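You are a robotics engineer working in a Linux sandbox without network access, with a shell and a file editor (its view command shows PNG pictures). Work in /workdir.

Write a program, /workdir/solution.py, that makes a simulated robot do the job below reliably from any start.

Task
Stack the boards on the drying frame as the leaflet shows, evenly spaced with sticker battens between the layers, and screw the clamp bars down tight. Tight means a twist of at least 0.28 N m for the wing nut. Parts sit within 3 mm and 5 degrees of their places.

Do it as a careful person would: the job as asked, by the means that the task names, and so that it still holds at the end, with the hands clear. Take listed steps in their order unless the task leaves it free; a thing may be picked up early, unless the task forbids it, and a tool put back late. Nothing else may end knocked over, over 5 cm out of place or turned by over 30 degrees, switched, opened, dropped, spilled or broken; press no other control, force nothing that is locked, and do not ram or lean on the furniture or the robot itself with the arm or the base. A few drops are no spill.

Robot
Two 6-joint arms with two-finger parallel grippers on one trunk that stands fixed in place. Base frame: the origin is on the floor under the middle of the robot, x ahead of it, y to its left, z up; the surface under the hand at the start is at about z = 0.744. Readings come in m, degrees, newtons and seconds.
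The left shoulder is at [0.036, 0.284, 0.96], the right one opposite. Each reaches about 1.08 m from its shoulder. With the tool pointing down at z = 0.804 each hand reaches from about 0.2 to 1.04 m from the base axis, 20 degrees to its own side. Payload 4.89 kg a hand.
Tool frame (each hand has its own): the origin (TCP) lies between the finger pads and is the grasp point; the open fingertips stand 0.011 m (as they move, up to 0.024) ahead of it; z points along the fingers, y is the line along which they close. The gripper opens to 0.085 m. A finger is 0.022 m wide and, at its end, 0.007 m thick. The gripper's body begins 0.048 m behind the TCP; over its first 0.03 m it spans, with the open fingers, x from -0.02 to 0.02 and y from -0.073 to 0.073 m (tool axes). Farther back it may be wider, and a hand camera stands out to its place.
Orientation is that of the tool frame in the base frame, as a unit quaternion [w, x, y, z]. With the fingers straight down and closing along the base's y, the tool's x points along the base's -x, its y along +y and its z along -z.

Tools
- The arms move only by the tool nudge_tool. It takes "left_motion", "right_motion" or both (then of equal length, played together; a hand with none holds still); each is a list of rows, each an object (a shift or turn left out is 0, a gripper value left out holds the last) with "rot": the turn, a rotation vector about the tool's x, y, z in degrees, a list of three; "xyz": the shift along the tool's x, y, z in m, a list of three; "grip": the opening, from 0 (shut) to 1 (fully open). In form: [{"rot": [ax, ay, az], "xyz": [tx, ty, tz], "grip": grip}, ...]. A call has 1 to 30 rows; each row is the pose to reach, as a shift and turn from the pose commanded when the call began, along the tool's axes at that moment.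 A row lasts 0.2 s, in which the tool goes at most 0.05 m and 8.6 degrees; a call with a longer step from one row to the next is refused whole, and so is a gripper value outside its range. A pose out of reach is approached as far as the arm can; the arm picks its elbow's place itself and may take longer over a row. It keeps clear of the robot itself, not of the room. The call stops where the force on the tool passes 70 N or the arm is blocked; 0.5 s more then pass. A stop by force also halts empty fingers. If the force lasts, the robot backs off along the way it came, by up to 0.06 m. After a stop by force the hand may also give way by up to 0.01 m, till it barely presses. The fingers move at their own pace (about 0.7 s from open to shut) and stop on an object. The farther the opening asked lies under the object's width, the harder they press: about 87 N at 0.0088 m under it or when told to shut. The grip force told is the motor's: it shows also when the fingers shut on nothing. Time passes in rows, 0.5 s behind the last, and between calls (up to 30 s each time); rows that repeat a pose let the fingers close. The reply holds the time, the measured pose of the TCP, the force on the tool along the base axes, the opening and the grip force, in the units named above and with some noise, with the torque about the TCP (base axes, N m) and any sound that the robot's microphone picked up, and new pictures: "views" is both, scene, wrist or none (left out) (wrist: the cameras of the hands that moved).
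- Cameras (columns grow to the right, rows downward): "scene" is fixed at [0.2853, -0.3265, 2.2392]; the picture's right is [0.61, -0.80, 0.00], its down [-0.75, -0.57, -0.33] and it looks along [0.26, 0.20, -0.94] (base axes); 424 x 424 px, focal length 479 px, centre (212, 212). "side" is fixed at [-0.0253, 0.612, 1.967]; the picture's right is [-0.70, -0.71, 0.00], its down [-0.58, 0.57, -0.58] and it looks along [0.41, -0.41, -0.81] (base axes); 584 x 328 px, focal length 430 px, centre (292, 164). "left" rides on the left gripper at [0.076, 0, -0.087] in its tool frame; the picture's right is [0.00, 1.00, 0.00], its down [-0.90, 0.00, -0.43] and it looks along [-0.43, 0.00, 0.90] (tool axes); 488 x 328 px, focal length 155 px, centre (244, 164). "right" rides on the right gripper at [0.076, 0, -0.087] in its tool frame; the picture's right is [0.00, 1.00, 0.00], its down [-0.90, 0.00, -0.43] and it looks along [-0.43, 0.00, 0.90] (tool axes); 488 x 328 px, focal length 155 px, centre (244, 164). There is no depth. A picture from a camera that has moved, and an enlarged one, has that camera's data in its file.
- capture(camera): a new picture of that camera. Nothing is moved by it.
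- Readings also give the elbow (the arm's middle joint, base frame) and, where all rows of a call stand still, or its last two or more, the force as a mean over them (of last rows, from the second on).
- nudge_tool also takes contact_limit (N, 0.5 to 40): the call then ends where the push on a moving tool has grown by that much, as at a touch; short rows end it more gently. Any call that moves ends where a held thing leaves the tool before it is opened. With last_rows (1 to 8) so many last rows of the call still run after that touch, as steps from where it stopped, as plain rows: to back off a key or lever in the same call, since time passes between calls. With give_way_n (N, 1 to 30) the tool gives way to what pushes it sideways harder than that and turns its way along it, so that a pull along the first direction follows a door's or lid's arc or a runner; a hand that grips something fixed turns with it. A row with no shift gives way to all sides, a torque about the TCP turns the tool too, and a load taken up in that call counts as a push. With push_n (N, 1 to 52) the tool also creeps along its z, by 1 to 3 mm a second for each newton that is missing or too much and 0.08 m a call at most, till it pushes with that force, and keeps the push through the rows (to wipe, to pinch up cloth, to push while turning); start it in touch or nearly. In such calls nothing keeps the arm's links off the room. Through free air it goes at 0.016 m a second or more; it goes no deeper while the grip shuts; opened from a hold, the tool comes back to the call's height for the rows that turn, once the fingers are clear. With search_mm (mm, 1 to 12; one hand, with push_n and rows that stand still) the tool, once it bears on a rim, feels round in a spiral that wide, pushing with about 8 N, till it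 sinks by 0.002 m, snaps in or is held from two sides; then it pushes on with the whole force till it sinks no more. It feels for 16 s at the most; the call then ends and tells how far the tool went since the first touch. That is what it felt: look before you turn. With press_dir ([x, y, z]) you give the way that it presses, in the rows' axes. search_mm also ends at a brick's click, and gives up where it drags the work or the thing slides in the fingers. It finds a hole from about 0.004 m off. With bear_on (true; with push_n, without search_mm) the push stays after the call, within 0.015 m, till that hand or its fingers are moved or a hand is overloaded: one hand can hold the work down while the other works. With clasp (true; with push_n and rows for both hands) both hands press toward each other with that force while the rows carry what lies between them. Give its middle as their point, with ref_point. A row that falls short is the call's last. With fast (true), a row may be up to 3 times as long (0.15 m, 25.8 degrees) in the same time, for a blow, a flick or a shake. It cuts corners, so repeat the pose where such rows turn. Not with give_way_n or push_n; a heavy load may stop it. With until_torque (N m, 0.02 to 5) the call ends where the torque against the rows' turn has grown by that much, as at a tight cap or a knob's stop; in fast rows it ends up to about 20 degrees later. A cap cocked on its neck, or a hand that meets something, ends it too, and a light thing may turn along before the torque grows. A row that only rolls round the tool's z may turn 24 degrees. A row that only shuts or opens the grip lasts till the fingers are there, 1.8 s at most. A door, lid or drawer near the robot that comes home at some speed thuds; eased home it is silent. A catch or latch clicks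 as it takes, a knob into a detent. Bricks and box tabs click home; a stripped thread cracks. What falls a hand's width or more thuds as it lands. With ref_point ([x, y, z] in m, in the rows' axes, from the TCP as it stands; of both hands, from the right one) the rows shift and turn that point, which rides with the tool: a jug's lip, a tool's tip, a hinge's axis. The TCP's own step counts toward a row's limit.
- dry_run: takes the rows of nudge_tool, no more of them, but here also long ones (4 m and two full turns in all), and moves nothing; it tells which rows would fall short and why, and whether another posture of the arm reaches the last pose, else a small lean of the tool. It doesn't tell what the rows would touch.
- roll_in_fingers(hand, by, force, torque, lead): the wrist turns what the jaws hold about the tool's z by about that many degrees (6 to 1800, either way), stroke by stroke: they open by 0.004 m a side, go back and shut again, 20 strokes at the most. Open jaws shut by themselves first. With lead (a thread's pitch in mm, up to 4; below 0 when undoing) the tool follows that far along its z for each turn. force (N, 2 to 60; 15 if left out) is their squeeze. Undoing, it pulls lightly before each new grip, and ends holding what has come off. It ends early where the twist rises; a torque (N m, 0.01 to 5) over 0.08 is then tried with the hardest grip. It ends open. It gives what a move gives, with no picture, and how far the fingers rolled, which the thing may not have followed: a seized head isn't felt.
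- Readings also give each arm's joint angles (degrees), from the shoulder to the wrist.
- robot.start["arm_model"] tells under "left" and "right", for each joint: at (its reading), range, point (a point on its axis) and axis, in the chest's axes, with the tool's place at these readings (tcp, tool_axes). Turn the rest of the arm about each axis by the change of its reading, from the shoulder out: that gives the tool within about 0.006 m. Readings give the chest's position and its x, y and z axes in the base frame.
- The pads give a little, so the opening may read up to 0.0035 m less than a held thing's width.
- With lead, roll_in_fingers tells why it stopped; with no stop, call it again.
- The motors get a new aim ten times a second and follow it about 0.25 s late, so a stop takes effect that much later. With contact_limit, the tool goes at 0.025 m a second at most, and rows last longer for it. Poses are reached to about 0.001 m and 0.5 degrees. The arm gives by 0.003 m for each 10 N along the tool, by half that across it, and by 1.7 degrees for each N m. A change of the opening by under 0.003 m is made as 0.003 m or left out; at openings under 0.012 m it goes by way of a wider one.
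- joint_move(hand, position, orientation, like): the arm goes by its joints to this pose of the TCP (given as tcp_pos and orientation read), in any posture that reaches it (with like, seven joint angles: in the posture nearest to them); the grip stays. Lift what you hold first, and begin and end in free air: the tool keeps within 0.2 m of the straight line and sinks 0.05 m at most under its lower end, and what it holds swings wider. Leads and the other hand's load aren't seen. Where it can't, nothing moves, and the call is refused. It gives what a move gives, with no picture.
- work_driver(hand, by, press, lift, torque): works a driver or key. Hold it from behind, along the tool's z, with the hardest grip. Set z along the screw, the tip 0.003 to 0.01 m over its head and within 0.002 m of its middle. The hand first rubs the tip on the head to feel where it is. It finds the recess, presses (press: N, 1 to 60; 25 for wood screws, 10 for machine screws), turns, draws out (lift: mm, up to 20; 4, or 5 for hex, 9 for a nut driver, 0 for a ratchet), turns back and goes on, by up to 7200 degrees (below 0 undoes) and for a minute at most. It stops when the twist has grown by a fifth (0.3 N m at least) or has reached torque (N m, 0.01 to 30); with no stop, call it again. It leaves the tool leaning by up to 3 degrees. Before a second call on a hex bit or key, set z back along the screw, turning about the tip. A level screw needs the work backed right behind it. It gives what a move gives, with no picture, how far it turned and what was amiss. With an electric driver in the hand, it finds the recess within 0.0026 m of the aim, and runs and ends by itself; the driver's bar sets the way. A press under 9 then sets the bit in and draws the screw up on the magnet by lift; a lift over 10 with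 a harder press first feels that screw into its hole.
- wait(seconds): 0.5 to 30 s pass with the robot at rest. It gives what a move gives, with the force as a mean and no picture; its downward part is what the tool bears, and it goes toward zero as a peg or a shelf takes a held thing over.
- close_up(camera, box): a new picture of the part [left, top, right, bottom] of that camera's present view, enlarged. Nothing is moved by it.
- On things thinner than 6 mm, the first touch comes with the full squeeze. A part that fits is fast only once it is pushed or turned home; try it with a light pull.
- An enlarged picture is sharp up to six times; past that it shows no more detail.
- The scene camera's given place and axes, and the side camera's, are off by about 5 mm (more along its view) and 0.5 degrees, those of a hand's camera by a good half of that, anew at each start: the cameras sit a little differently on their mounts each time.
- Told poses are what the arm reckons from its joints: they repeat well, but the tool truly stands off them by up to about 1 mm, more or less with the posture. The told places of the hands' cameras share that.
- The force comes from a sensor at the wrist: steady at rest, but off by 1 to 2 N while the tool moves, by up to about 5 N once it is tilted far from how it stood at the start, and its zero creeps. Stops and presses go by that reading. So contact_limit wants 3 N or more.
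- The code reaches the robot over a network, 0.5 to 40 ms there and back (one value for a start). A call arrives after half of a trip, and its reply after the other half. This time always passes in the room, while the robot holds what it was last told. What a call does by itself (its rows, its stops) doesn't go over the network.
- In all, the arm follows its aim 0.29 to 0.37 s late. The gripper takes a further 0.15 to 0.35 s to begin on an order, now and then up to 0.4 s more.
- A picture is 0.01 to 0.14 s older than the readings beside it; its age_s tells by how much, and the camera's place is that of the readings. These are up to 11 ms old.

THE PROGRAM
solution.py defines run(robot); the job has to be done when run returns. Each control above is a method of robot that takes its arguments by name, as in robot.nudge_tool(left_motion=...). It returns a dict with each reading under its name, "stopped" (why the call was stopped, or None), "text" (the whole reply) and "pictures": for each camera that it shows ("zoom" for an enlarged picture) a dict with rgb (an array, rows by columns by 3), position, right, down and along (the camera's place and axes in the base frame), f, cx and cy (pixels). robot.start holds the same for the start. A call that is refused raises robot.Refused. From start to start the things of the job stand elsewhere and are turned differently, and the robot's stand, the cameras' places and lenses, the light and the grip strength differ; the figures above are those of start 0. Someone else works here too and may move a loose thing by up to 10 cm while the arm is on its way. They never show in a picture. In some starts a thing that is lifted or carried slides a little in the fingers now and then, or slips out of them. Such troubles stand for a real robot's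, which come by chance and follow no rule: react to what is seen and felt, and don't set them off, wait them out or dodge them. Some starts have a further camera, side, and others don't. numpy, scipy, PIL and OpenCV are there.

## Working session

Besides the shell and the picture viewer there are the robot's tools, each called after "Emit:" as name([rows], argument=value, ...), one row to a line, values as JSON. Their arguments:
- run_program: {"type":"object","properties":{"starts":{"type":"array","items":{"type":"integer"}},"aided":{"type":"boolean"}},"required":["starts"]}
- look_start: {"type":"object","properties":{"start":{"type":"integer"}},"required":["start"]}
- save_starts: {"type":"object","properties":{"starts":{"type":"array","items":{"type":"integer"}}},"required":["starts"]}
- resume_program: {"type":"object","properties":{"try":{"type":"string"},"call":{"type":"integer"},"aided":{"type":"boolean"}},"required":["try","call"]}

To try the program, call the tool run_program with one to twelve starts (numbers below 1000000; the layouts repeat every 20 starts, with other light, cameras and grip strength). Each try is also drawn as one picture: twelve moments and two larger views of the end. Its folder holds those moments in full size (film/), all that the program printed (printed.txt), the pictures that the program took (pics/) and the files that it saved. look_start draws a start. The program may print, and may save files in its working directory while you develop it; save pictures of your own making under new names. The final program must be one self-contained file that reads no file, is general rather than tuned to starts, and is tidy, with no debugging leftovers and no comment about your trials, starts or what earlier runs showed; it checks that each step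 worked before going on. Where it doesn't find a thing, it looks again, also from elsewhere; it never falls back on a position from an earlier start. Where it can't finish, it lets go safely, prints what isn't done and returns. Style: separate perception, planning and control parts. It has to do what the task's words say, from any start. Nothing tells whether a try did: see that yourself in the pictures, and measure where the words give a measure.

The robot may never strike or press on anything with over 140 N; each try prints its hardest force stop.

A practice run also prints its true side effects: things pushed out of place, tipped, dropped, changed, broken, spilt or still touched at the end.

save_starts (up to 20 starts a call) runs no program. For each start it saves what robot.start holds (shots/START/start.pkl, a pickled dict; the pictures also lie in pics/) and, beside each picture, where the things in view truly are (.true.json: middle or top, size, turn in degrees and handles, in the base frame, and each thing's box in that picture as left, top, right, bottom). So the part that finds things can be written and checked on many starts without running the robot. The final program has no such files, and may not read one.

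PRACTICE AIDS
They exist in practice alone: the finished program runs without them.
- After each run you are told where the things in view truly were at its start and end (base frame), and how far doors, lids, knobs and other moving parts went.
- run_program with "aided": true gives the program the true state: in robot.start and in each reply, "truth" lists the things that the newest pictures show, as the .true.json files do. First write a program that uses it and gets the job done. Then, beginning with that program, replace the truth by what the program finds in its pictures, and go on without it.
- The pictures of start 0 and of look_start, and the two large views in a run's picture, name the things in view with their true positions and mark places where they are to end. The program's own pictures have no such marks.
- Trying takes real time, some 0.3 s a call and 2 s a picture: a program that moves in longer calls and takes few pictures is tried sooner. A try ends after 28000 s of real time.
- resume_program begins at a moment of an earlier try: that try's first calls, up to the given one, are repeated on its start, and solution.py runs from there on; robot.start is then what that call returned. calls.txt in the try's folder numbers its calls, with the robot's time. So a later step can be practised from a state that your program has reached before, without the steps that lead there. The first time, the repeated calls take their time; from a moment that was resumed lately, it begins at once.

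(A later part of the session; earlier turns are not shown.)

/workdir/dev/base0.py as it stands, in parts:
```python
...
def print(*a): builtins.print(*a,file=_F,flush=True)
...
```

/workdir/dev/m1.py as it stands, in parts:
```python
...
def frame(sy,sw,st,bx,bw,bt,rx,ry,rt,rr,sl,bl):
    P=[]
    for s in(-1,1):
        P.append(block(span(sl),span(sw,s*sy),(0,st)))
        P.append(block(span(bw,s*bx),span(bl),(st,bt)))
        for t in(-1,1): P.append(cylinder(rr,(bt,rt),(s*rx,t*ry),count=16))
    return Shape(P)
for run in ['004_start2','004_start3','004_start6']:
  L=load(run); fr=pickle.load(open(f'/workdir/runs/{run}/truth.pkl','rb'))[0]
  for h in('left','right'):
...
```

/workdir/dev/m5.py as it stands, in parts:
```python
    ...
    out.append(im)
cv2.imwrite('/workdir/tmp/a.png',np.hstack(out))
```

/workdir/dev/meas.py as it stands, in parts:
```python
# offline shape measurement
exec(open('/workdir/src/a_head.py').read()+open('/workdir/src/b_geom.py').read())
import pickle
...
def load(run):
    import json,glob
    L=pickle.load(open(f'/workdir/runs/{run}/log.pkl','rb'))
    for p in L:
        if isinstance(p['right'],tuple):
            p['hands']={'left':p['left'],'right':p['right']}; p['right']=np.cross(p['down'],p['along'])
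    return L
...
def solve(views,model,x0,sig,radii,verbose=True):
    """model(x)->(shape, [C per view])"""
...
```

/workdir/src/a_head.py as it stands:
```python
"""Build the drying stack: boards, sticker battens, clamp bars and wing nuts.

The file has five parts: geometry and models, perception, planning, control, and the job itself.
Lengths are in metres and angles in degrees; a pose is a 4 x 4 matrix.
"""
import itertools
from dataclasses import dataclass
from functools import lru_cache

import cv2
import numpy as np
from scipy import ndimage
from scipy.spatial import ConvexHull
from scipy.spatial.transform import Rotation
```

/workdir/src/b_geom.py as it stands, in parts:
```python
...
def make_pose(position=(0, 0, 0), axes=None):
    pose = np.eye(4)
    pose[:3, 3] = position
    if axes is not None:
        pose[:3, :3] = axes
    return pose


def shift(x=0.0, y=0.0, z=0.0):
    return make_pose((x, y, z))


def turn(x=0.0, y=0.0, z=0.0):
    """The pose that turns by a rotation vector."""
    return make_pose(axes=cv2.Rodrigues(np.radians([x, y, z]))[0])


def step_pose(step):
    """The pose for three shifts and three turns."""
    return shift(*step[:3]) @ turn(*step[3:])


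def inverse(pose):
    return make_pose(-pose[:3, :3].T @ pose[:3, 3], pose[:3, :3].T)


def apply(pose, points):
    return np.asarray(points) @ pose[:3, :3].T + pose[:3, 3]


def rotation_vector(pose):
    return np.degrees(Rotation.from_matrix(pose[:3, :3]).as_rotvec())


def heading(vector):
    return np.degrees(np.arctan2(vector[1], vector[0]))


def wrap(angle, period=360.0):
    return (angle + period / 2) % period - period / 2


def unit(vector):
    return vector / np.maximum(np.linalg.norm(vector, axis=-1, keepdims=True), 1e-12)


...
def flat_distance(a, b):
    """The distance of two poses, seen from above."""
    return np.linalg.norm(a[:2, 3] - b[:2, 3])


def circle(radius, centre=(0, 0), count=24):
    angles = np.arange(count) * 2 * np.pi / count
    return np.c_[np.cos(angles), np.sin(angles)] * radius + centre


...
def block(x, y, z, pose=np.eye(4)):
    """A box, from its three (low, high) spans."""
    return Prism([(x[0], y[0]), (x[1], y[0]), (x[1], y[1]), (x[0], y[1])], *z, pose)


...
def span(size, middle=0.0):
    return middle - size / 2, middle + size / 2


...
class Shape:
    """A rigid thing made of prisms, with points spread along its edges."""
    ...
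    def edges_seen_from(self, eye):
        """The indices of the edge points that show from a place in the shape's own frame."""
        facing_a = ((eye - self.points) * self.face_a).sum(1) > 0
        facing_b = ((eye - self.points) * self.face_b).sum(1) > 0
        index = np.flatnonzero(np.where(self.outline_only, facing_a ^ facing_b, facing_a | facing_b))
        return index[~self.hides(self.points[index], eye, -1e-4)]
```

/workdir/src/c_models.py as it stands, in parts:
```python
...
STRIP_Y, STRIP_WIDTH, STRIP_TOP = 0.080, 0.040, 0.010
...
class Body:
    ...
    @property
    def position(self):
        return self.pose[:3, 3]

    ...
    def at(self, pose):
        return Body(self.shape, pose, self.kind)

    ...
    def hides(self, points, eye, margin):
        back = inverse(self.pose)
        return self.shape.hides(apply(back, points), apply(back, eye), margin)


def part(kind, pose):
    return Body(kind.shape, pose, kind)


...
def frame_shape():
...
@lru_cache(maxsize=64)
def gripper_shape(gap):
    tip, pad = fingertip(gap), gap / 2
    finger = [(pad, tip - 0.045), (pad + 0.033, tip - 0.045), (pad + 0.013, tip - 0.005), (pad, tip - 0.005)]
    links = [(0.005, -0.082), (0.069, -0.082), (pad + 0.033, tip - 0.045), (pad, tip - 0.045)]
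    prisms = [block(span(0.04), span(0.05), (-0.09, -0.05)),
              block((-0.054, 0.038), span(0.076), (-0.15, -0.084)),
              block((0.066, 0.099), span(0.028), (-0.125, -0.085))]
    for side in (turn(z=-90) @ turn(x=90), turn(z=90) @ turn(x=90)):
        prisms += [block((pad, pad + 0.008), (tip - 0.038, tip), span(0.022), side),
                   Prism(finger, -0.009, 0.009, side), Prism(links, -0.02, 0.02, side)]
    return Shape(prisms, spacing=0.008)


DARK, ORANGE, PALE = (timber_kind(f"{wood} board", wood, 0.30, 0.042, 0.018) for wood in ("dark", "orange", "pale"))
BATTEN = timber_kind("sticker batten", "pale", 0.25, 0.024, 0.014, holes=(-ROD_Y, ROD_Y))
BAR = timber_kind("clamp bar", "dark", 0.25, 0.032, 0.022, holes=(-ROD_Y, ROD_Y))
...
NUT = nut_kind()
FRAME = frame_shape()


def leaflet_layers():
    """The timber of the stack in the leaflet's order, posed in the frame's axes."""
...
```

```bash
cd /workdir && python3 - <<'E'
s=open('/workdir/src/c_models.py').read()
s=s.replace("def gripper_shape(gap):","def jaws_shape(gap):")
s=s.replace('''    prisms = [block(span(0.04), span(0.05), (-0.09, -0.05)),
              block((-0.054, 0.038), span(0.076), (-0.15, -0.084)),
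              block((0.066, 0.099), span(0.028), (-0.125, -0.085))]
''','''    prisms = [block(span(0.04), span(0.05), (-0.082, -0.05))]
''')
s=s.replace('''FRAME = frame_shape()
''','''FRAME = frame_shape()
HOUSING = Shape([block((-0.054, 0.038), span(0.076), (-0.15, -0.084)),  # the gripper's motor and the hand camera
                 block((0.066, 0.099), span(0.028), (-0.125, -0.085))], spacing=0.008)
''')
open('/workdir/src/c_models.py','w').write(s)
E
cat > src/d_see.py <<'E'


# ======================================================================================
# Perception: fitting models to the edges in pictures
# ======================================================================================

class View:
    """A picture with its camera's pose, and the bodies that screen parts of it."""

    def __init__(self, picture, correction=np.eye(4), screens=()):
        self.image = cv2.GaussianBlur(picture["rgb"].astype(np.float32), (0, 0), 0.8)
        left, _, right = np.linalg.svd(np.c_[picture["right"], picture["down"], picture["along"]])
        self.pose = make_pose(picture["position"], left @ right) @ correction
        self.focal = picture["f"]
        self.centre = np.array([picture["cx"], picture["cy"]]) - 0.5
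        self.size = np.array(self.image.shape[1::-1])
        self.screens = list(screens)

    @property
    def eye(self):
        return self.pose[:3, 3]

    def project(self, points):
        seen = apply(inverse(self.pose), points)
        return seen[:, :2] / np.maximum(seen[:, 2:], 1e-3) * self.focal + self.centre

    def shows(self, points, others=()):
        pixels = self.project(points)
        shown = ((pixels > 3) & (pixels < self.size - 4)).all(1)
        for body, margin in [(screen, 0.003) for screen in self.screens] + [(other, -0.0007) for other in others]:
            shown[shown] = ~body.hides(points[shown], self.eye, margin)
        return shown

    def sample(self, pixels):
        """The colours at a two-dimensional array of pixels."""
        pixels = np.clip(pixels, -1, self.size).astype(np.float32)
        return cv2.remap(self.image, pixels, None, cv2.INTER_CUBIC, borderMode=cv2.BORDER_REPLICATE)

    def corrected(self, correction):
        view = copy.copy(self)
        view.pose = self.pose @ correction
        return view


class EdgeTrace:
    """The picture's contrast across a body's visible edges, and how the edges move with the unknowns.

    The twelve unknowns are a step of the body and a step of the camera, each in units of its freedom.
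    """
    STEP = 0.5

    def __init__(self, view, body, others, freedom, spread):
        index = body.shape.edges_seen_from(apply(inverse(body.pose), view.eye))
        index = index[view.shows(apply(body.pose, body.shape.points[index]), others)]
        self.count = len(index)
        if not self.count:
            return
        to_camera = inverse(view.pose) @ body.pose
        self.points = body.shape.points[index]
        seen = apply(to_camera, self.points)
        pixels = view.project(apply(body.pose, self.points))
        along = unit(view.project(apply(body.pose, self.points + 1e-4 * body.shape.tangents[index])) - pixels)
        across = along[:, ::-1] * (-1, 1)
        self.pixels_per_metre = view.focal / seen[:, 2]
        pull = np.c_[across, -(across * seen[:, :2]).sum(1) / seen[:, 2]] * self.pixels_per_metre[:, None]
        own = pull @ to_camera[:3, :3]
        self.slopes = freedom * np.c_[own, np.radians(np.cross(self.points, own)),
                                      -pull, -np.radians(np.cross(seen, pull))]
        self.reach = int(np.clip(2.5 * spread * np.linalg.norm(self.slopes, axis=1).mean(), 2, 60))
        offsets = np.arange(-self.reach - 2, self.reach + 2.1, self.STEP)
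        lines = pixels[:, None] + offsets[:, None] * across[:, None]
        colours = np.mean([view.sample(lines + aside * along[:, None]) for aside in (-1.5, 0, 1.5)], axis=0)
        before, after = colours[:, :-4], colours[:, 4:]
        self.contrast = np.linalg.norm(after - before, axis=2) / (np.linalg.norm(after + before, axis=2) / 2 + 40)
        self.offsets = offsets[2:-2]

    def merits(self, steps, slack):
        """How much contrast the edges would lie on after each step; slack is a share of the reach."""
        merit = self.contrast / (self.contrast + 0.1)
        merit = ndimage.gaussian_filter1d(merit, slack * self.reach / self.STEP, axis=1, mode="constant")
        columns = np.rint((steps @ self.slopes.T - self.offsets[0]) / self.STEP).astype(int)
        return merit[np.arange(self.count), np.clip(columns, 0, len(self.offsets) - 1)].sum(1)

    def nearest_edges(self):
        """For each point the offset of the likeliest edge in pixels, and its distinctness from 0 to 1."""
        before, here, after = self.contrast[:, :-2], self.contrast[:, 1:-1], self.contrast[:, 2:]
        offsets = self.offsets[1:-1]
        appeal = np.sqrt(here) * np.exp(-(offsets / self.reach) ** 2) * ((here >= before) & (here > after))
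        best = np.arange(self.count), appeal.argmax(1)
        bend = np.minimum(before[best] - 2 * here[best] + after[best], -1e-9)
        between = np.clip((before[best] - after[best]) / (2 * bend), -1, 1)
        distinct = np.clip((here[best] - 0.015) / 0.04, 0, 1) * (appeal[best] > 0)
        return offsets[best[1]] + self.STEP * between, distinct


@dataclass
class Fit:
    body: Body
    support: float  # the share of the visible edges that the pictures bear out
    correction: np.ndarray


def fit_edges(views, body, freedom, others=(), camera_freedom=np.zeros(6), search=True):
    """Moves a body, and the camera if that is free, till its edges lie on those in the pictures.

    A freedom holds the likely errors along and about the body's (or the camera's) own axes.
    """
    freedom = np.r_[freedom, camera_freedom]
    total, correction, support = np.zeros(12), np.eye(4), 0.0
    for stage, spread in enumerate((1.0, 0.3, 0.15, 0.05)):
        traces = [EdgeTrace(view.corrected(correction), body, others, freedom, spread) for view in views]
        traces = [trace for trace in traces if trace.count]
        if sum(trace.count for trace in traces) < 15:
            return Fit(body, 0.0, correction)
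        if stage == 0 and search:
            step = searched_step(traces)
        else:
            step, support = solved_step(traces, total)
        total += step
        body = body.at(body.pose @ step_pose((step * freedom)[:6]))
        correction = correction @ step_pose((step * freedom)[6:])
    return Fit(body, support, correction)


def searched_step(traces):
    scatter = np.random.default_rng(0).normal(size=(2500, 12)) * np.any(traces[0].slopes, axis=0)
    best = scatter[0] = np.zeros(12)
    for spread in (1.0, 0.35, 0.12):
        steps = best + spread * scatter
        merits = sum(trace.merits(steps, 0.06 * spread) for trace in traces)
        best = steps[np.argmax(merits * np.exp(-0.005 * (steps ** 2).sum(1)))]
    return best


def solved_step(traces, total):
    slopes = np.vstack([trace.slopes for trace in traces])
    offsets, distinct = np.hstack([trace.nearest_edges() for trace in traces])
    leeway = np.hstack([0.5 + 0.0002 * trace.pixels_per_metre for trace in traces])
    reach = np.hstack([np.full(trace.count, trace.reach) for trace in traces])
    step = np.zeros(12)
    for _ in range(8):
        weights = distinct / (1 + ((offsets - slopes @ step) / np.maximum(0.7 * leeway, reach / 5)) ** 2)
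        step = np.linalg.solve(slopes.T @ (slopes * weights[:, None]) + np.eye(12),
                               slopes.T @ (weights * offsets) - total)
    return step, np.mean(distinct * (np.abs(offsets - slopes @ step) < 1.6 * leeway))


def freedom_of(level=0.0, height=0.0, yaw=0.0, tilt=0.0):
    return np.array([level, level, height, tilt, tilt, yaw])


def calibrate_camera(views, frame):
    """The frame's pose and a hand camera's mounting error, from views of the frame from several sides."""
    singles = [fit_edges([view], frame, freedom_of(0.008, 0.007, 1.0)).body for view in views]
    singles = [fit_edges([view], body, freedom_of(0.002, 0.004, 0.5, 0.3)).body for view, body in zip(views, singles)]
    rows = np.vstack([np.c_[np.eye(3), -view.pose[:3, :3]] for view in views] + [0.05 * np.eye(6)[3:]])
    places = np.hstack([body.position for body in singles] + [np.zeros(3)])
    solution = np.linalg.lstsq(rows, places, rcond=None)[0]
    yaw = heading(np.median([body.pose[:3, 0] for body in singles], axis=0))
    fit = Fit(frame.at(shift(*solution[:3]) @ turn(z=yaw)), 0.0, shift(*solution[3:]))
    for _ in range(2):
        before = fit.correction
        fit = fit_edges([view.corrected(before) for view in views], fit.body, freedom_of(0.001, 0.002, 0.3),
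                        camera_freedom=freedom_of(0.001, 0.002, 0.3, 0.3), search=False)
        fit.correction = before @ fit.correction
    return fit
E
cat > src/e_find.py <<'E'


# ======================================================================================
# Perception: finding things
# ======================================================================================

WORK_AREA = np.array([(0.12, -0.85), (1.15, 0.85)])


class TopMap:
    """A level plane as pictures show it, seen from straight above, in logarithmic colours."""

    def __init__(self, views, area, height, cell, others=()):
        self.origin, self.height, self.cell = np.array(area[0]), height, cell
        x, y = np.meshgrid(*(np.arange(low, high, cell) for low, high in zip(*area)))
        self.points = np.dstack([x, y, np.full_like(x, height)])
        total, count = np.zeros(self.points.shape, np.float32), np.zeros(x.shape, np.float32)
        coarse = self.points[1::3, 1::3]
        for view in views:
            shown = view.shows(coarse.reshape(-1, 3), others).reshape(coarse.shape[:2])
            shown = cv2.resize(shown.astype(np.float32), x.shape[::-1]) > 0.9
            total += view.sample(view.project(self.points.reshape(-1, 3)).reshape(*x.shape, 2)) * shown[..., None]
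            count += shown
        self.known = count > 0
        self.colours = np.log(np.maximum(total, 0) / np.maximum(count, 1)[..., None] + 8)
        self.table_colour = commonest(self.colours[self.known]) if self.known.any() else np.zeros(3)
        self.colours = ((self.colours - self.table_colour) * self.known[..., None]).astype(np.float32)

    def scan(self, feature, score, least, step=2.0):
        """The places where a pattern of boxes scores well, best first, as (score, pose).

        The score gets a function for the feature's mean over a box (x, y, length, width) of the pattern.
        """
        rows, columns = feature.shape
        best, best_yaw = np.full(feature.shape, -np.inf, np.float32), np.zeros(feature.shape)
        for yaw in np.arange(0, 180, step):
            warp = cv2.getRotationMatrix2D((columns / 2, rows / 2), yaw, 1)
            size = (np.abs(warp[:, :2]) @ (columns, rows)).astype(int)
            warp[:, 2] += (size - (columns, rows)) / 2
            scores = score(self.box_means(cv2.warpAffine(feature, warp, tuple(size))))
            scores = cv2.warpAffine(scores, warp, (columns, rows), flags=cv2.WARP_INVERSE_MAP | cv2.INTER_LINEAR)
            best_yaw[scores > best] = yaw
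            best = np.maximum(best, scores)
        return [(best[at], shift(*self.points[at]) @ turn(z=best_yaw[at])) for at in self.peaks(best, least, 0.02)]

    def box_means(self, feature):
        rows, columns = feature.shape
        rim = int(0.2 / self.cell)

        @lru_cache(maxsize=None)
        def blurred(*size):
            means = cv2.blur(feature, tuple(int(side / self.cell / 2) * 2 + 1 for side in size))
            return cv2.copyMakeBorder(means, rim, rim, rim, rim, cv2.BORDER_CONSTANT)

        def mean(x, y, length, width):
            column, row = rim + round(x / self.cell), rim + round(y / self.cell)
            return blurred(length, width)[row:row + rows, column:column + columns]

        return mean

    def peaks(self, scores, least, apart):
        tops = (scores == ndimage.maximum_filter(scores, int(2 * apart / self.cell))) & (scores > least)
        return sorted(zip(*np.nonzero(tops)), key=lambda at: -scores[at])


def commonest(colours):
    """The colour that most of the others lie close to."""
    colours = colours[::max(1, len(colours) // 1500)]
    tints = np.c_[colours[:, 0] - colours[:, 1], colours[:, 1] - colours[:, 2], colours[:, 1] / 6]
    close = cdist(tints, tints) < 0.04
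    return colours[close[close.sum(1).argmax()]].mean(0)


def area_round(position, radius):
    return np.array([position[:2] - radius, position[:2] + radius])


def find_frame(views, area, table):
    """Finds the frame by its two green strips."""
    def strips(mean):
        pieces = [mean(x, y, 0.055, 0.03) - np.maximum(mean(x, y - 0.04, 0.055, 0.02), mean(x, y + 0.04, 0.055, 0.02))
                  for x in (-0.055, 0, 0.055) for y in (-STRIP_Y, STRIP_Y)]
        return (np.min(pieces, axis=0) + np.mean(pieces, axis=0)) / 2

    top = TopMap(views, area, table + STRIP_TOP, 0.004)
    fits = []
    for _, pose in top.scan(top.colours[..., 1] - top.colours[..., 0], strips, 0.08, step=3.0)[:3]:
        fit = fit_edges(views, Body(FRAME, shift(z=-STRIP_TOP) @ pose), freedom_of(0.008, 0, 2.0))
        fits.append(fit_edges(views, fit.body, freedom_of(0.003, 0, 0.7)))
    return max(fits, key=lambda fit: fit.support, default=None)


def plank_score(kind):
    """Scores a rectangle of the kind's size that is more like wood than what lies all round it."""
    third, core = kind.length / 3 - 0.004, kind.width - 0.008

    def score(mean):
        sides = [mean(x, 0, third, core) - mean(x, side * (kind.width / 2 + 0.007), third, 0.006)
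                 for x in (-third, 0, third) for side in (-1, 1)]
        ends = [mean(end * (kind.length / 2 - 0.007), 0, 0.008, core)
                - mean(end * (kind.length / 2 + 0.008), 0, 0.008, core) for end in (-1, 1)]
        steps = [np.clip(step, 0.01, 0.5) for step in sides + ends]
        return np.sqrt(np.sqrt(np.sqrt(reduce(np.multiply, steps))))

    return score


def top_face(body, inset=0.005):
    """A grid of points on the upper face of a piece of timber, between its holes if it has any."""
    kind = body.kind
    x, y = np.meshgrid(np.linspace(*span(kind.length - 2 * inset), 30), np.linspace(*span(kind.width - 2 * inset), 3))
    return apply(body.pose, np.c_[x.ravel(), y.ravel(), np.full(x.size, kind.height)])


def face_colours(views, body, others=()):
    points = top_face(body)
    colours = [view.sample(view.project(points)[None])[0][view.shows(points, others)] for view in views]
    return np.log(np.maximum(np.vstack(colours), 0) + 8)


def find_planks(views, area, table, others=()):
    top = TopMap(views, area, table + 0.016, 0.0025, others)
    woodiness = top.colours @ np.float32([1.4, 0, -1])
    found = []
    for kind in (PALE, BATTEN, BAR):
        for score, pose in top.scan(woodiness, plank_score(kind), 0.08)[:20]:
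            fit = fit_edges(views, part(kind, shift(z=-0.016) @ pose), (0.005, 0.002, 0, 0, 0, 1.0), others)
            colours = face_colours(views, fit.body, others) - top.table_colour
            found.append((score, fit, colours))
    return found
E
cat > dev/off.py <<'E'
import glob,pickle,time,sys
_src=''.join(open(f).read() for f in sorted(glob.glob('/workdir/src/*.py')))
open('/workdir/tmp/all_src.py','w').write(_src)
exec(compile(_src,'/workdir/tmp/all_src.py','exec'))
np.set_printoptions(precision=3, suppress=True, linewidth=200)
RUNS=[f'010_start{s}' for s in (21,24,26,27,28,30,31,33,34,35,39,53)]
def load(run):
    L=pickle.load(open(f'/workdir/runs/{run}/log.pkl','rb'))
    for p in L:
        if isinstance(p['right'],tuple):
            p['hands']={'left':p['left'],'right':p['right']}; p['right']=np.cross(p['down'],p['along'])
    try: T=pickle.load(open(f'/workdir/runs/{run}/truth.pkl','rb'))
    except Exception: T=None
    return {p['name']:p for p in L},T
def mkview(p,corr=np.eye(4)):
    sc=[]
    if p['cam'] in('left','right'):
        t,R,g=p['hands'][p['cam']]; sc=[Body(jaws_shape(round(g,3)),make_pose(t,R))]
    return View(p,corr,sc)
def draw(v,bodies,k=2,col=(0,0,255)):
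    im=cv2.resize(np.clip(v.image,0,255).astype(np.uint8),None,fx=k,fy=k,interpolation=cv2.INTER_CUBIC)[:,:,::-1].copy()
    for b in bodies:
        idx=b.shape.edges_seen_from(apply(inverse(b.pose),v.eye)); P=apply(b.pose,b.shape.points[idx]); P=P[v.shows(P,[o for o in bodies if o is not b])]
        for u in (v.project(P)+0.5)*k-0.5: cv2.circle(im,(int(u[0]*16),int(u[1]*16)),10,col,-1,cv2.LINE_AA,4)
    return im
def sheet(ims,cols,name='/workdir/tmp/a.png'):
    h=max(i.shape[0] for i in ims); w=max(i.shape[1] for i in ims)
    out=np.zeros((h*-(-len(ims)//cols),w*cols,3),np.uint8)
    for n,i in enumerate(ims): out[n//cols*h:n//cols*h+i.shape[0],n%cols*w:n%cols*w+i.shape[1]]=i
    cv2.imwrite(name,out)
E
python3 - <<'E'
s=open('/workdir/src/a_head.py').read()
s=s.replace("import itertools\n","import copy\nimport itertools\n").replace("import lru_cache","import lru_cache, reduce").replace("from scipy.spatial import ConvexHull\n","from scipy.spatial.distance import cdist\n")
open('/workdir/src/a_head.py','w').write(s)
E
cat > dev/t1.py <<'E'
from off import *
out={}
for run in RUNS:
    L,T=load(run); fr=T[0]; true=np.array(fr['centre'][:2]+[fr['foot_top_z'][0]])
    t=time.time(); vs=[mkview(L[f'scene{i}']) for i in range(4)]
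    f=find_frame(vs,WORK_AREA,0.744)
    print(run,'scene',(f.body.position-true)*1000,round(wrap(heading(f.body.pose[:,0])-fr['yaw'],180),1),round(f.support,2),round(time.time()-t,1))
    for h in('left','right'):
        t=time.time(); vs=[mkview(L[f'{h}_z{i}']) for i in range(6)]
        g=find_frame(vs[:1],area_round(f.body.position,0.25),0.744)
        c=calibrate_camera(vs,g.body); out[run,h]=(c.body.pose,c.correction)
        print('   ',h,round(g.support,2),(c.body.position-true)*1000,round(wrap(heading(c.body.pose[:,0])-fr['yaw'],180),2),'sup',round(c.support,2),'mount',c.correction[:3,3]*1000,rotation_vector(c.correction),round(time.time()-t,1))
pickle.dump(out,open('/workdir/tmp/cal.pkl','wb'))
E
cd dev && python3 t1.py
```

```text
010_start21 scene [10.07  -0.281  3.   ] -0.5 0.84 1.2
    left 0.53 [ 0.723  0.301 -0.215] -0.42 sup 0.82 mount [ 0.809 -0.615 -4.753] [-0.234 -0.115 -0.249] 1.6
    right 0.52 [ 0.768  0.183 -1.086] -0.41 sup 0.83 mount [-0.556  3.271 -2.921] [ 0.13   0.038 -0.162] 1.6
010_start24 scene [-7.942 -3.849 10.   ] -0.0 0.79 0.9
    left 0.55 [ 0.409 -0.301 -0.679] -0.42 sup 0.9 mount [1.135 2.491 4.375] [-0.142  0.018 -0.304] 1.5
    right 0.54 [0.055 0.471 0.181] -0.8 sup 0.91 mount [ 2.244 -0.207  1.708] [-0.09  -0.01   0.534] 1.6
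010_start26 scene [ 2.064  4.642 -4.   ] -0.3 0.83 1.2
    left 0.9 [ 0.36   0.166 -0.255] -0.53 sup 0.9 mount [ 0.247  1.107 -4.369] [-0.043  0.279  0.196] 2.3
    right 0.84 [ 0.441 -0.388  0.193] -0.06 sup 0.9 mount [-1.49  -0.166 -2.103] [ 0.362  0.08  -0.12 ] 1.6
010_start27 scene [-3.993  6.723 13.   ] 0.2 0.71 1.1
    left 0.43 [ 0.625  0.151 -0.226] -0.54 sup 0.83 mount [-0.368  0.928 -3.112] [0.42  0.327 0.071] 1.6
    right 0.43 [ 0.19  -0.068 -0.163] -0.36 sup 0.87 mount [-1.758  1.242 -2.487] [ 0.03  -0.115  0.272] 1.4
010_start28 scene [-14.285   1.699  14.   ] -0.0 0.62 0.9
    left 0.53 [0.557 0.692 0.382] -0.31 sup 0.89 mount [2.697 0.95  6.913] [-0.184 -0.172  0.068] 1.5
    right 0.52 [-1.282  0.367 -0.101] -0.24 sup 0.89 mount [ 0.592 -1.261  3.975] [ 0.01  -0.25   0.216] 1.5
010_start30 scene [ 6.06  -1.236  7.   ] -0.6 0.72 0.7
    left 0.57 [-0.679 -0.878 -0.649] 0.01 sup 0.88 mount [ 0.404 -2.202  0.596] [0.006 0.072 0.126] 1.5
    right 0.77 [-0.587 -0.532 -1.247] -0.09 sup 0.9 mount [-1.889 -1.495  4.994] [-0.065 -0.028 -0.05 ] 1.5
010_start31 scene [-5.968  8.39   6.   ] 0.8 0.78 1.1
    left 0.48 [-0.182 -0.721 -0.066] 0.76 sup 0.88 mount [-0.654 -1.851 -4.684] [ 0.198  0.291 -0.21 ] 1.6
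    right 0.56 [-0.449 -0.451 -0.684] 0.79 sup 0.89 mount [0.31  0.452 1.237] [-0.016  0.323 -0.21 ] 1.7
010_start33 scene [10.025 -7.609  6.   ] -0.1 0.85 1.2
    left 0.57 [-0.169  0.348 -0.179] -0.17 sup 0.88 mount [ 1.151 -0.128 -0.405] [-0.178 -0.197 -0.116] 1.6
    right 0.51 [ 0.193  0.327 -0.178] -0.11 sup 0.83 mount [ 1.598  0.627 -2.943] [ 0.003 -0.112  0.15 ] 1.5
010_start34 scene [ 1.08   1.579 -2.   ] -0.0 0.84 1.2
    left 0.89 [-0.832 -0.349 -0.256] 0.17 sup 0.88 mount [ 1.456 -0.071 -3.126] [-0.03  -0.318 -0.158] 1.7
    right 0.87 [-0.849 -0.224 -0.918] 0.41 sup 0.88 mount [-0.917  0.07  -3.124] [-0.115 -0.044 -0.19 ] 1.6
010_start35 scene [10.456 -7.513  0.   ] 0.6 0.86 1.2
    left 0.85 [-0.023  0.286 -0.687] 0.35 sup 0.84 mount [ 0.71  -1.912 -1.41 ] [-0.161 -0.039 -0.307] 1.6
    right 0.87 [0.212 0.74  0.049] 0.38 sup 0.86 mount [ 1.12  -0.98  -0.838] [-0.181  0.136 -0.074] 1.6
010_start39 scene [-15.921  -1.216   8.   ] -0.0 0.75 0.7
    left 0.49 [-0.193  0.14   0.668] 0.33 sup 0.88 mount [ 0.682  2.186 -2.994] [-0.243  0.023  0.04 ] 1.6
    right 0.58 [ 0.406 -0.242  0.206] 0.2 sup 0.83 mount [-1.339 -1.417  2.298] [-0.178  0.197 -0.164] 1.8
010_start53 scene [ 4.582 -2.051  6.   ] -0.9 0.89 1.2
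    left 0.52 [-0.464  0.171 -0.359] -0.03 sup 0.83 mount [-1.391 -2.051 -2.997] [ 0.344  0.069 -0.058] 1.6
    right 0.83 [-0.346  0.323 -0.182] -0.0 sup 0.88 mount [2.569 2.041 4.939] [ 0.196 -0.107  0.104] 1.6
```

```bash
cd /workdir && python3 - <<'E'
s=open('/workdir/src/e_find.py').read()
s=s.replace("freedom_of(0.008, 0, 2.0))","freedom_of(0.006, 0.008, 2.0))").replace("freedom_of(0.003, 0, 0.7))","freedom_of(0.003, 0.005, 0.7))")
open('/workdir/src/e_find.py','w').write(s)
E
cat >> dev/off.py <<'E'
try: CAL=pickle.load(open('/workdir/tmp/cal.pkl','rb'))
except Exception: pass
KINDS={k.name:k for k in (DARK,ORANGE,PALE,BATTEN,BAR)}
def truebodies(T): return [part(KINDS[t['name']],shift(*t['centre'][:2],t['foot_top_z'][0])@turn(z=t['yaw'])) for t in T if t['name'] in KINDS]
def scenecorr(L,run):
    vs=[mkview(L[f'scene{i}']) for i in range(4)]; F=Body(FRAME,CAL[run,'right'][0])
    f=find_frame(vs,area_round(F.position,0.25),F.position[2])
    c=shift(*(vs[0].pose[:3,:3].T@(F.position-f.body.position)))
    return c@fit_edges([v.corrected(c) for v in vs],F,np.zeros(6),camera_freedom=freedom_of(0.002,0.003,0.7,0.03)).correction
E
cat > dev/t2.py <<'E'
from off import *
R=[]
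for run in RUNS:
    L,T=load(run); TB=truebodies(T); F=Body(FRAME,CAL[run,'right'][0]); c=scenecorr(L,run)
    jobs=[('scene',[mkview(L[f'scene{i}'],c) for i in range(4)],WORK_AREA)]
    for h in('left','right'):
        for n in('hover0','hover1','over2'):
            v=mkview(L[f'{h}_{n}'],CAL[run,h][1]); jobs.append((h+n,[v],area_round(L[f'{h}_{n}']['hands'][h][0],0.28)))
    for n,vs,area in jobs:
        t=time.time(); fs=find_planks(vs,area,F.position[2],[F]); 
        for sc,f,col in fs:
            b=min(TB,key=lambda b:flat_distance(b.pose,f.body.pose)); d=(inverse(b.pose)@f.body.pose)
            ok=abs(d[0,3])<0.008 and abs(d[1,3])<0.006 and b.kind.width==f.body.kind.width
            R.append((run,n,f.body.kind.name,b.kind.name,ok,d[:2,3]*1000,sc,f.support,col))
        print(run,n,len(fs),sum(r[4] for r in R[-len(fs):]),round(time.time()-t,1),end=' | ')
    print()
pickle.dump(R,open('/workdir/tmp/pl.pkl','wb'))
E
cd dev && python3 t2.py | sed 's/010_start//g' && cat > t2b.py <<'E'
import pickle,numpy as np
np.set_printoptions(precision=2, suppress=True, linewidth=200)
R=pickle.load(open('/workdir/tmp/pl.pkl','rb'))
q=[0,1,5,50,95,99,100]
for grp in('scene','hover','over2'):
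    S=[r for r in R if grp in r[1] and len(r[8])>45]
    print(grp)
    for ok in(True,False):
        print(' ',ok,'score',np.percentile([r[6] for r in S if r[4]==ok],q),'sup',np.percentile([r[7] for r in S if r[4]==ok],q))
    print('  err',np.percentile(np.abs([r[5] for r in S if r[4]]),[50,95,100],axis=0).T.ravel())
    for k in('dark board','orange board','pale board','sticker batten','clamp bar'):
        C=np.array([np.median(r[8],0) for r in S if r[4] and r[3]==k])
        print('  ',k[:10],len(C),'r-b',np.percentile(C[:,0]-C[:,2],[0,50,100]),'r-g',np.percentile(C[:,0]-C[:,1],[0,50,100]),'r',np.percentile(C[:,0],[0,50,100]))
E
python3 t2b.py
```

```text
21 scene 60 26 5.4 | 21 lefthover0 60 10 1.5 | 21 lefthover1 60 9 1.5 | 21 leftover2 60 19 1.5 | 21 righthover0 58 7 1.5 | 21 righthover1 55 7 1.4 | 21 rightover2 60 8 1.5 | 
24 scene 60 26 6.5 | 24 lefthover0 46 12 1.3 | 24 lefthover1 60 19 1.5 | 24 leftover2 60 14 1.6 | 24 righthover0 55 8 1.6 | 24 righthover1 42 6 1.4 | 24 rightover2 48 7 1.5 | 
26 scene 60 20 6.0 | 26 lefthover0 53 7 1.5 | 26 lefthover1 60 7 1.7 | 26 leftover2 60 15 1.7 | 26 righthover0 56 7 1.6 | 26 righthover1 49 7 1.4 | 26 rightover2 60 8 1.6 | 
27 scene 60 15 6.0 | 27 lefthover0 56 6 1.5 | 27 lefthover1 59 7 1.7 | 27 leftover2 60 7 1.8 | 27 righthover0 45 7 1.3 | 27 righthover1 40 6 1.2 | 27 rightover2 59 7 1.6 | 
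28 scene 60 18 6.6 | 28 lefthover0 57 6 1.6 | 28 lefthover1 59 5 1.5 | 28 leftover2 60 13 1.6 | 28 righthover0 47 7 1.5 | 28 righthover1 38 6 1.3 | 28 rightover2 60 7 1.7 | 
30 scene 60 17 6.1 | 30 lefthover0 60 8 1.7 | 30 lefthover1 60 14 1.7 | 30 leftover2 60 11 1.6 | 30 righthover0 48 7 1.3 | 30 righthover1 37 6 1.1 | 30 rightover2 58 8 1.6 | 
31 scene 60 20 5.8 | 31 lefthover0 60 6 1.5 | 31 lefthover1 60 8 1.6 | 31 leftover2 60 12 1.6 | 31 righthover0 58 7 1.6 | 31 righthover1 45 6 1.3 | 31 rightover2 57 8 1.6 | 
33 scene 60 25 5.9 | 33 lefthover0 53 7 1.5 | 33 lefthover1 59 8 1.5 | 33 leftover2 60 8 1.6 | 33 righthover0 58 7 1.5 | 33 righthover1 60 5 1.5 | 33 rightover2 60 8 1.7 | 
34 scene 60 15 5.8 | 34 lefthover0 55 6 1.6 | 34 lefthover1 60 6 1.7 | 34 leftover2 60 7 1.6 | 34 righthover0 42 7 1.3 | 34 righthover1 42 7 1.3 | 34 rightover2 57 7 1.7 | 
35 scene 60 16 6.0 | 35 lefthover0 58 7 1.7 | 35 lefthover1 56 5 1.6 | 35 leftover2 60 6 1.6 | 35 righthover0 55 7 1.5 | 35 righthover1 58 6 1.5 | 35 rightover2 60 7 1.5 | 
39 scene 60 15 5.9 | 39 lefthover0 51 4 1.5 | 39 lefthover1 60 6 1.7 | 39 leftover2 60 7 1.9 | 39 righthover0 54 8 1.5 | 39 righthover1 32 6 1.0 | 39 rightover2 50 7 1.3 | 
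53 scene 60 19 5.8 | 53 lefthover0 60 6 1.6 | 53 lefthover1 59 5 1.6 | 53 leftover2 60 8 1.5 | 53 righthover0 46 7 1.2 | 53 righthover1 59 5 1.3 | 53 rightover2 60 8 1.5 | 
scene
  True score [0.23 0.25 0.27 0.43 0.5  0.5  0.5 ] sup [0.53 0.6  0.64 0.88 0.99 1.   1.  ]
  False score [0.11 0.12 0.13 0.2  0.37 0.42 0.43] sup [0.23 0.29 0.34 0.55 0.74 0.79 0.88]
  err [0.5  2.08 4.54 1.14 2.81 3.51]
   dark board 32 r-b [0.24 0.34 0.57] r-g [0.2  0.23 0.31] r [-0.26 -0.11  0.02]
   orange boa 95 r-b [0.34 0.49 0.68] r-g [0.13 0.21 0.26] r [0.23 0.41 0.51]
   pale board 33 r-b [0.05 0.1  0.22] r-g [-0.05  0.02  0.04] r [0.23 0.41 0.51]
   sticker ba 48 r-b [0.05 0.1  0.18] r-g [-0.09  0.01  0.04] r [0.15 0.42 0.63]
   clamp bar 24 r-b [0.29 0.35 0.44] r-g [0.15 0.25 0.28] r [-0.38 -0.05  0.07]
hover
  True score [0.09 0.14 0.18 0.38 0.5  0.5  0.5 ] sup [0.48 0.56 0.67 0.87 1.   1.   1.  ]
  False score [0.08 0.08 0.09 0.14 0.31 0.41 0.49] sup [0.13 0.19 0.22 0.42 0.71 0.81 0.94]
  err [0.49 1.51 7.56 0.44 1.22 3.85]
   dark board 32 r-b [0.13 0.36 0.6 ] r-g [0.11 0.24 0.33] r [-0.22 -0.02  0.13]
   orange boa 109 r-b [0.14 0.51 0.7 ] r-g [0.03 0.2  0.3 ] r [0.25 0.46 0.6 ]
   pale board 61 r-b [-0.13  0.12  0.25] r-g [-0.11  0.02  0.06] r [0.23 0.47 0.64]
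   sticker ba 93 r-b [-0.02  0.09  0.2 ] r-g [-0.1   0.01  0.04] r [0.16 0.47 0.79]
   clamp bar 46 r-b [0.26 0.33 0.46] r-g [0.16 0.25 0.3 ] r [-0.37  0.    0.2 ]
over2
  True score [0.09 0.19 0.25 0.4  0.5  0.5  0.5 ] sup [0.47 0.56 0.69 0.95 1.   1.   1.  ]
  False score [0.08 0.08 0.09 0.14 0.28 0.38 0.5 ] sup [0.19 0.23 0.26 0.48 0.73 0.8  0.84]
  err [0.57 1.59 2.15 0.54 1.77 2.13]
   dark board 31 r-b [0.24 0.34 0.53] r-g [0.18 0.23 0.32] r [-0.23 -0.08  0.03]
   orange boa 80 r-b [0.29 0.47 0.68] r-g [0.12 0.19 0.25] r [0.27 0.42 0.54]
   pale board 36 r-b [0.04 0.1  0.2 ] r-g [-0.05  0.01  0.04] r [0.26 0.44 0.57]
   sticker ba 48 r-b [-0.05  0.1   0.17] r-g [-0.09  0.    0.03] r [0.15 0.43 0.64]
   clamp bar 22 r-b [0.27 0.33 0.41] r-g [0.15 0.24 0.27] r [-0.39 -0.02  0.11]
```

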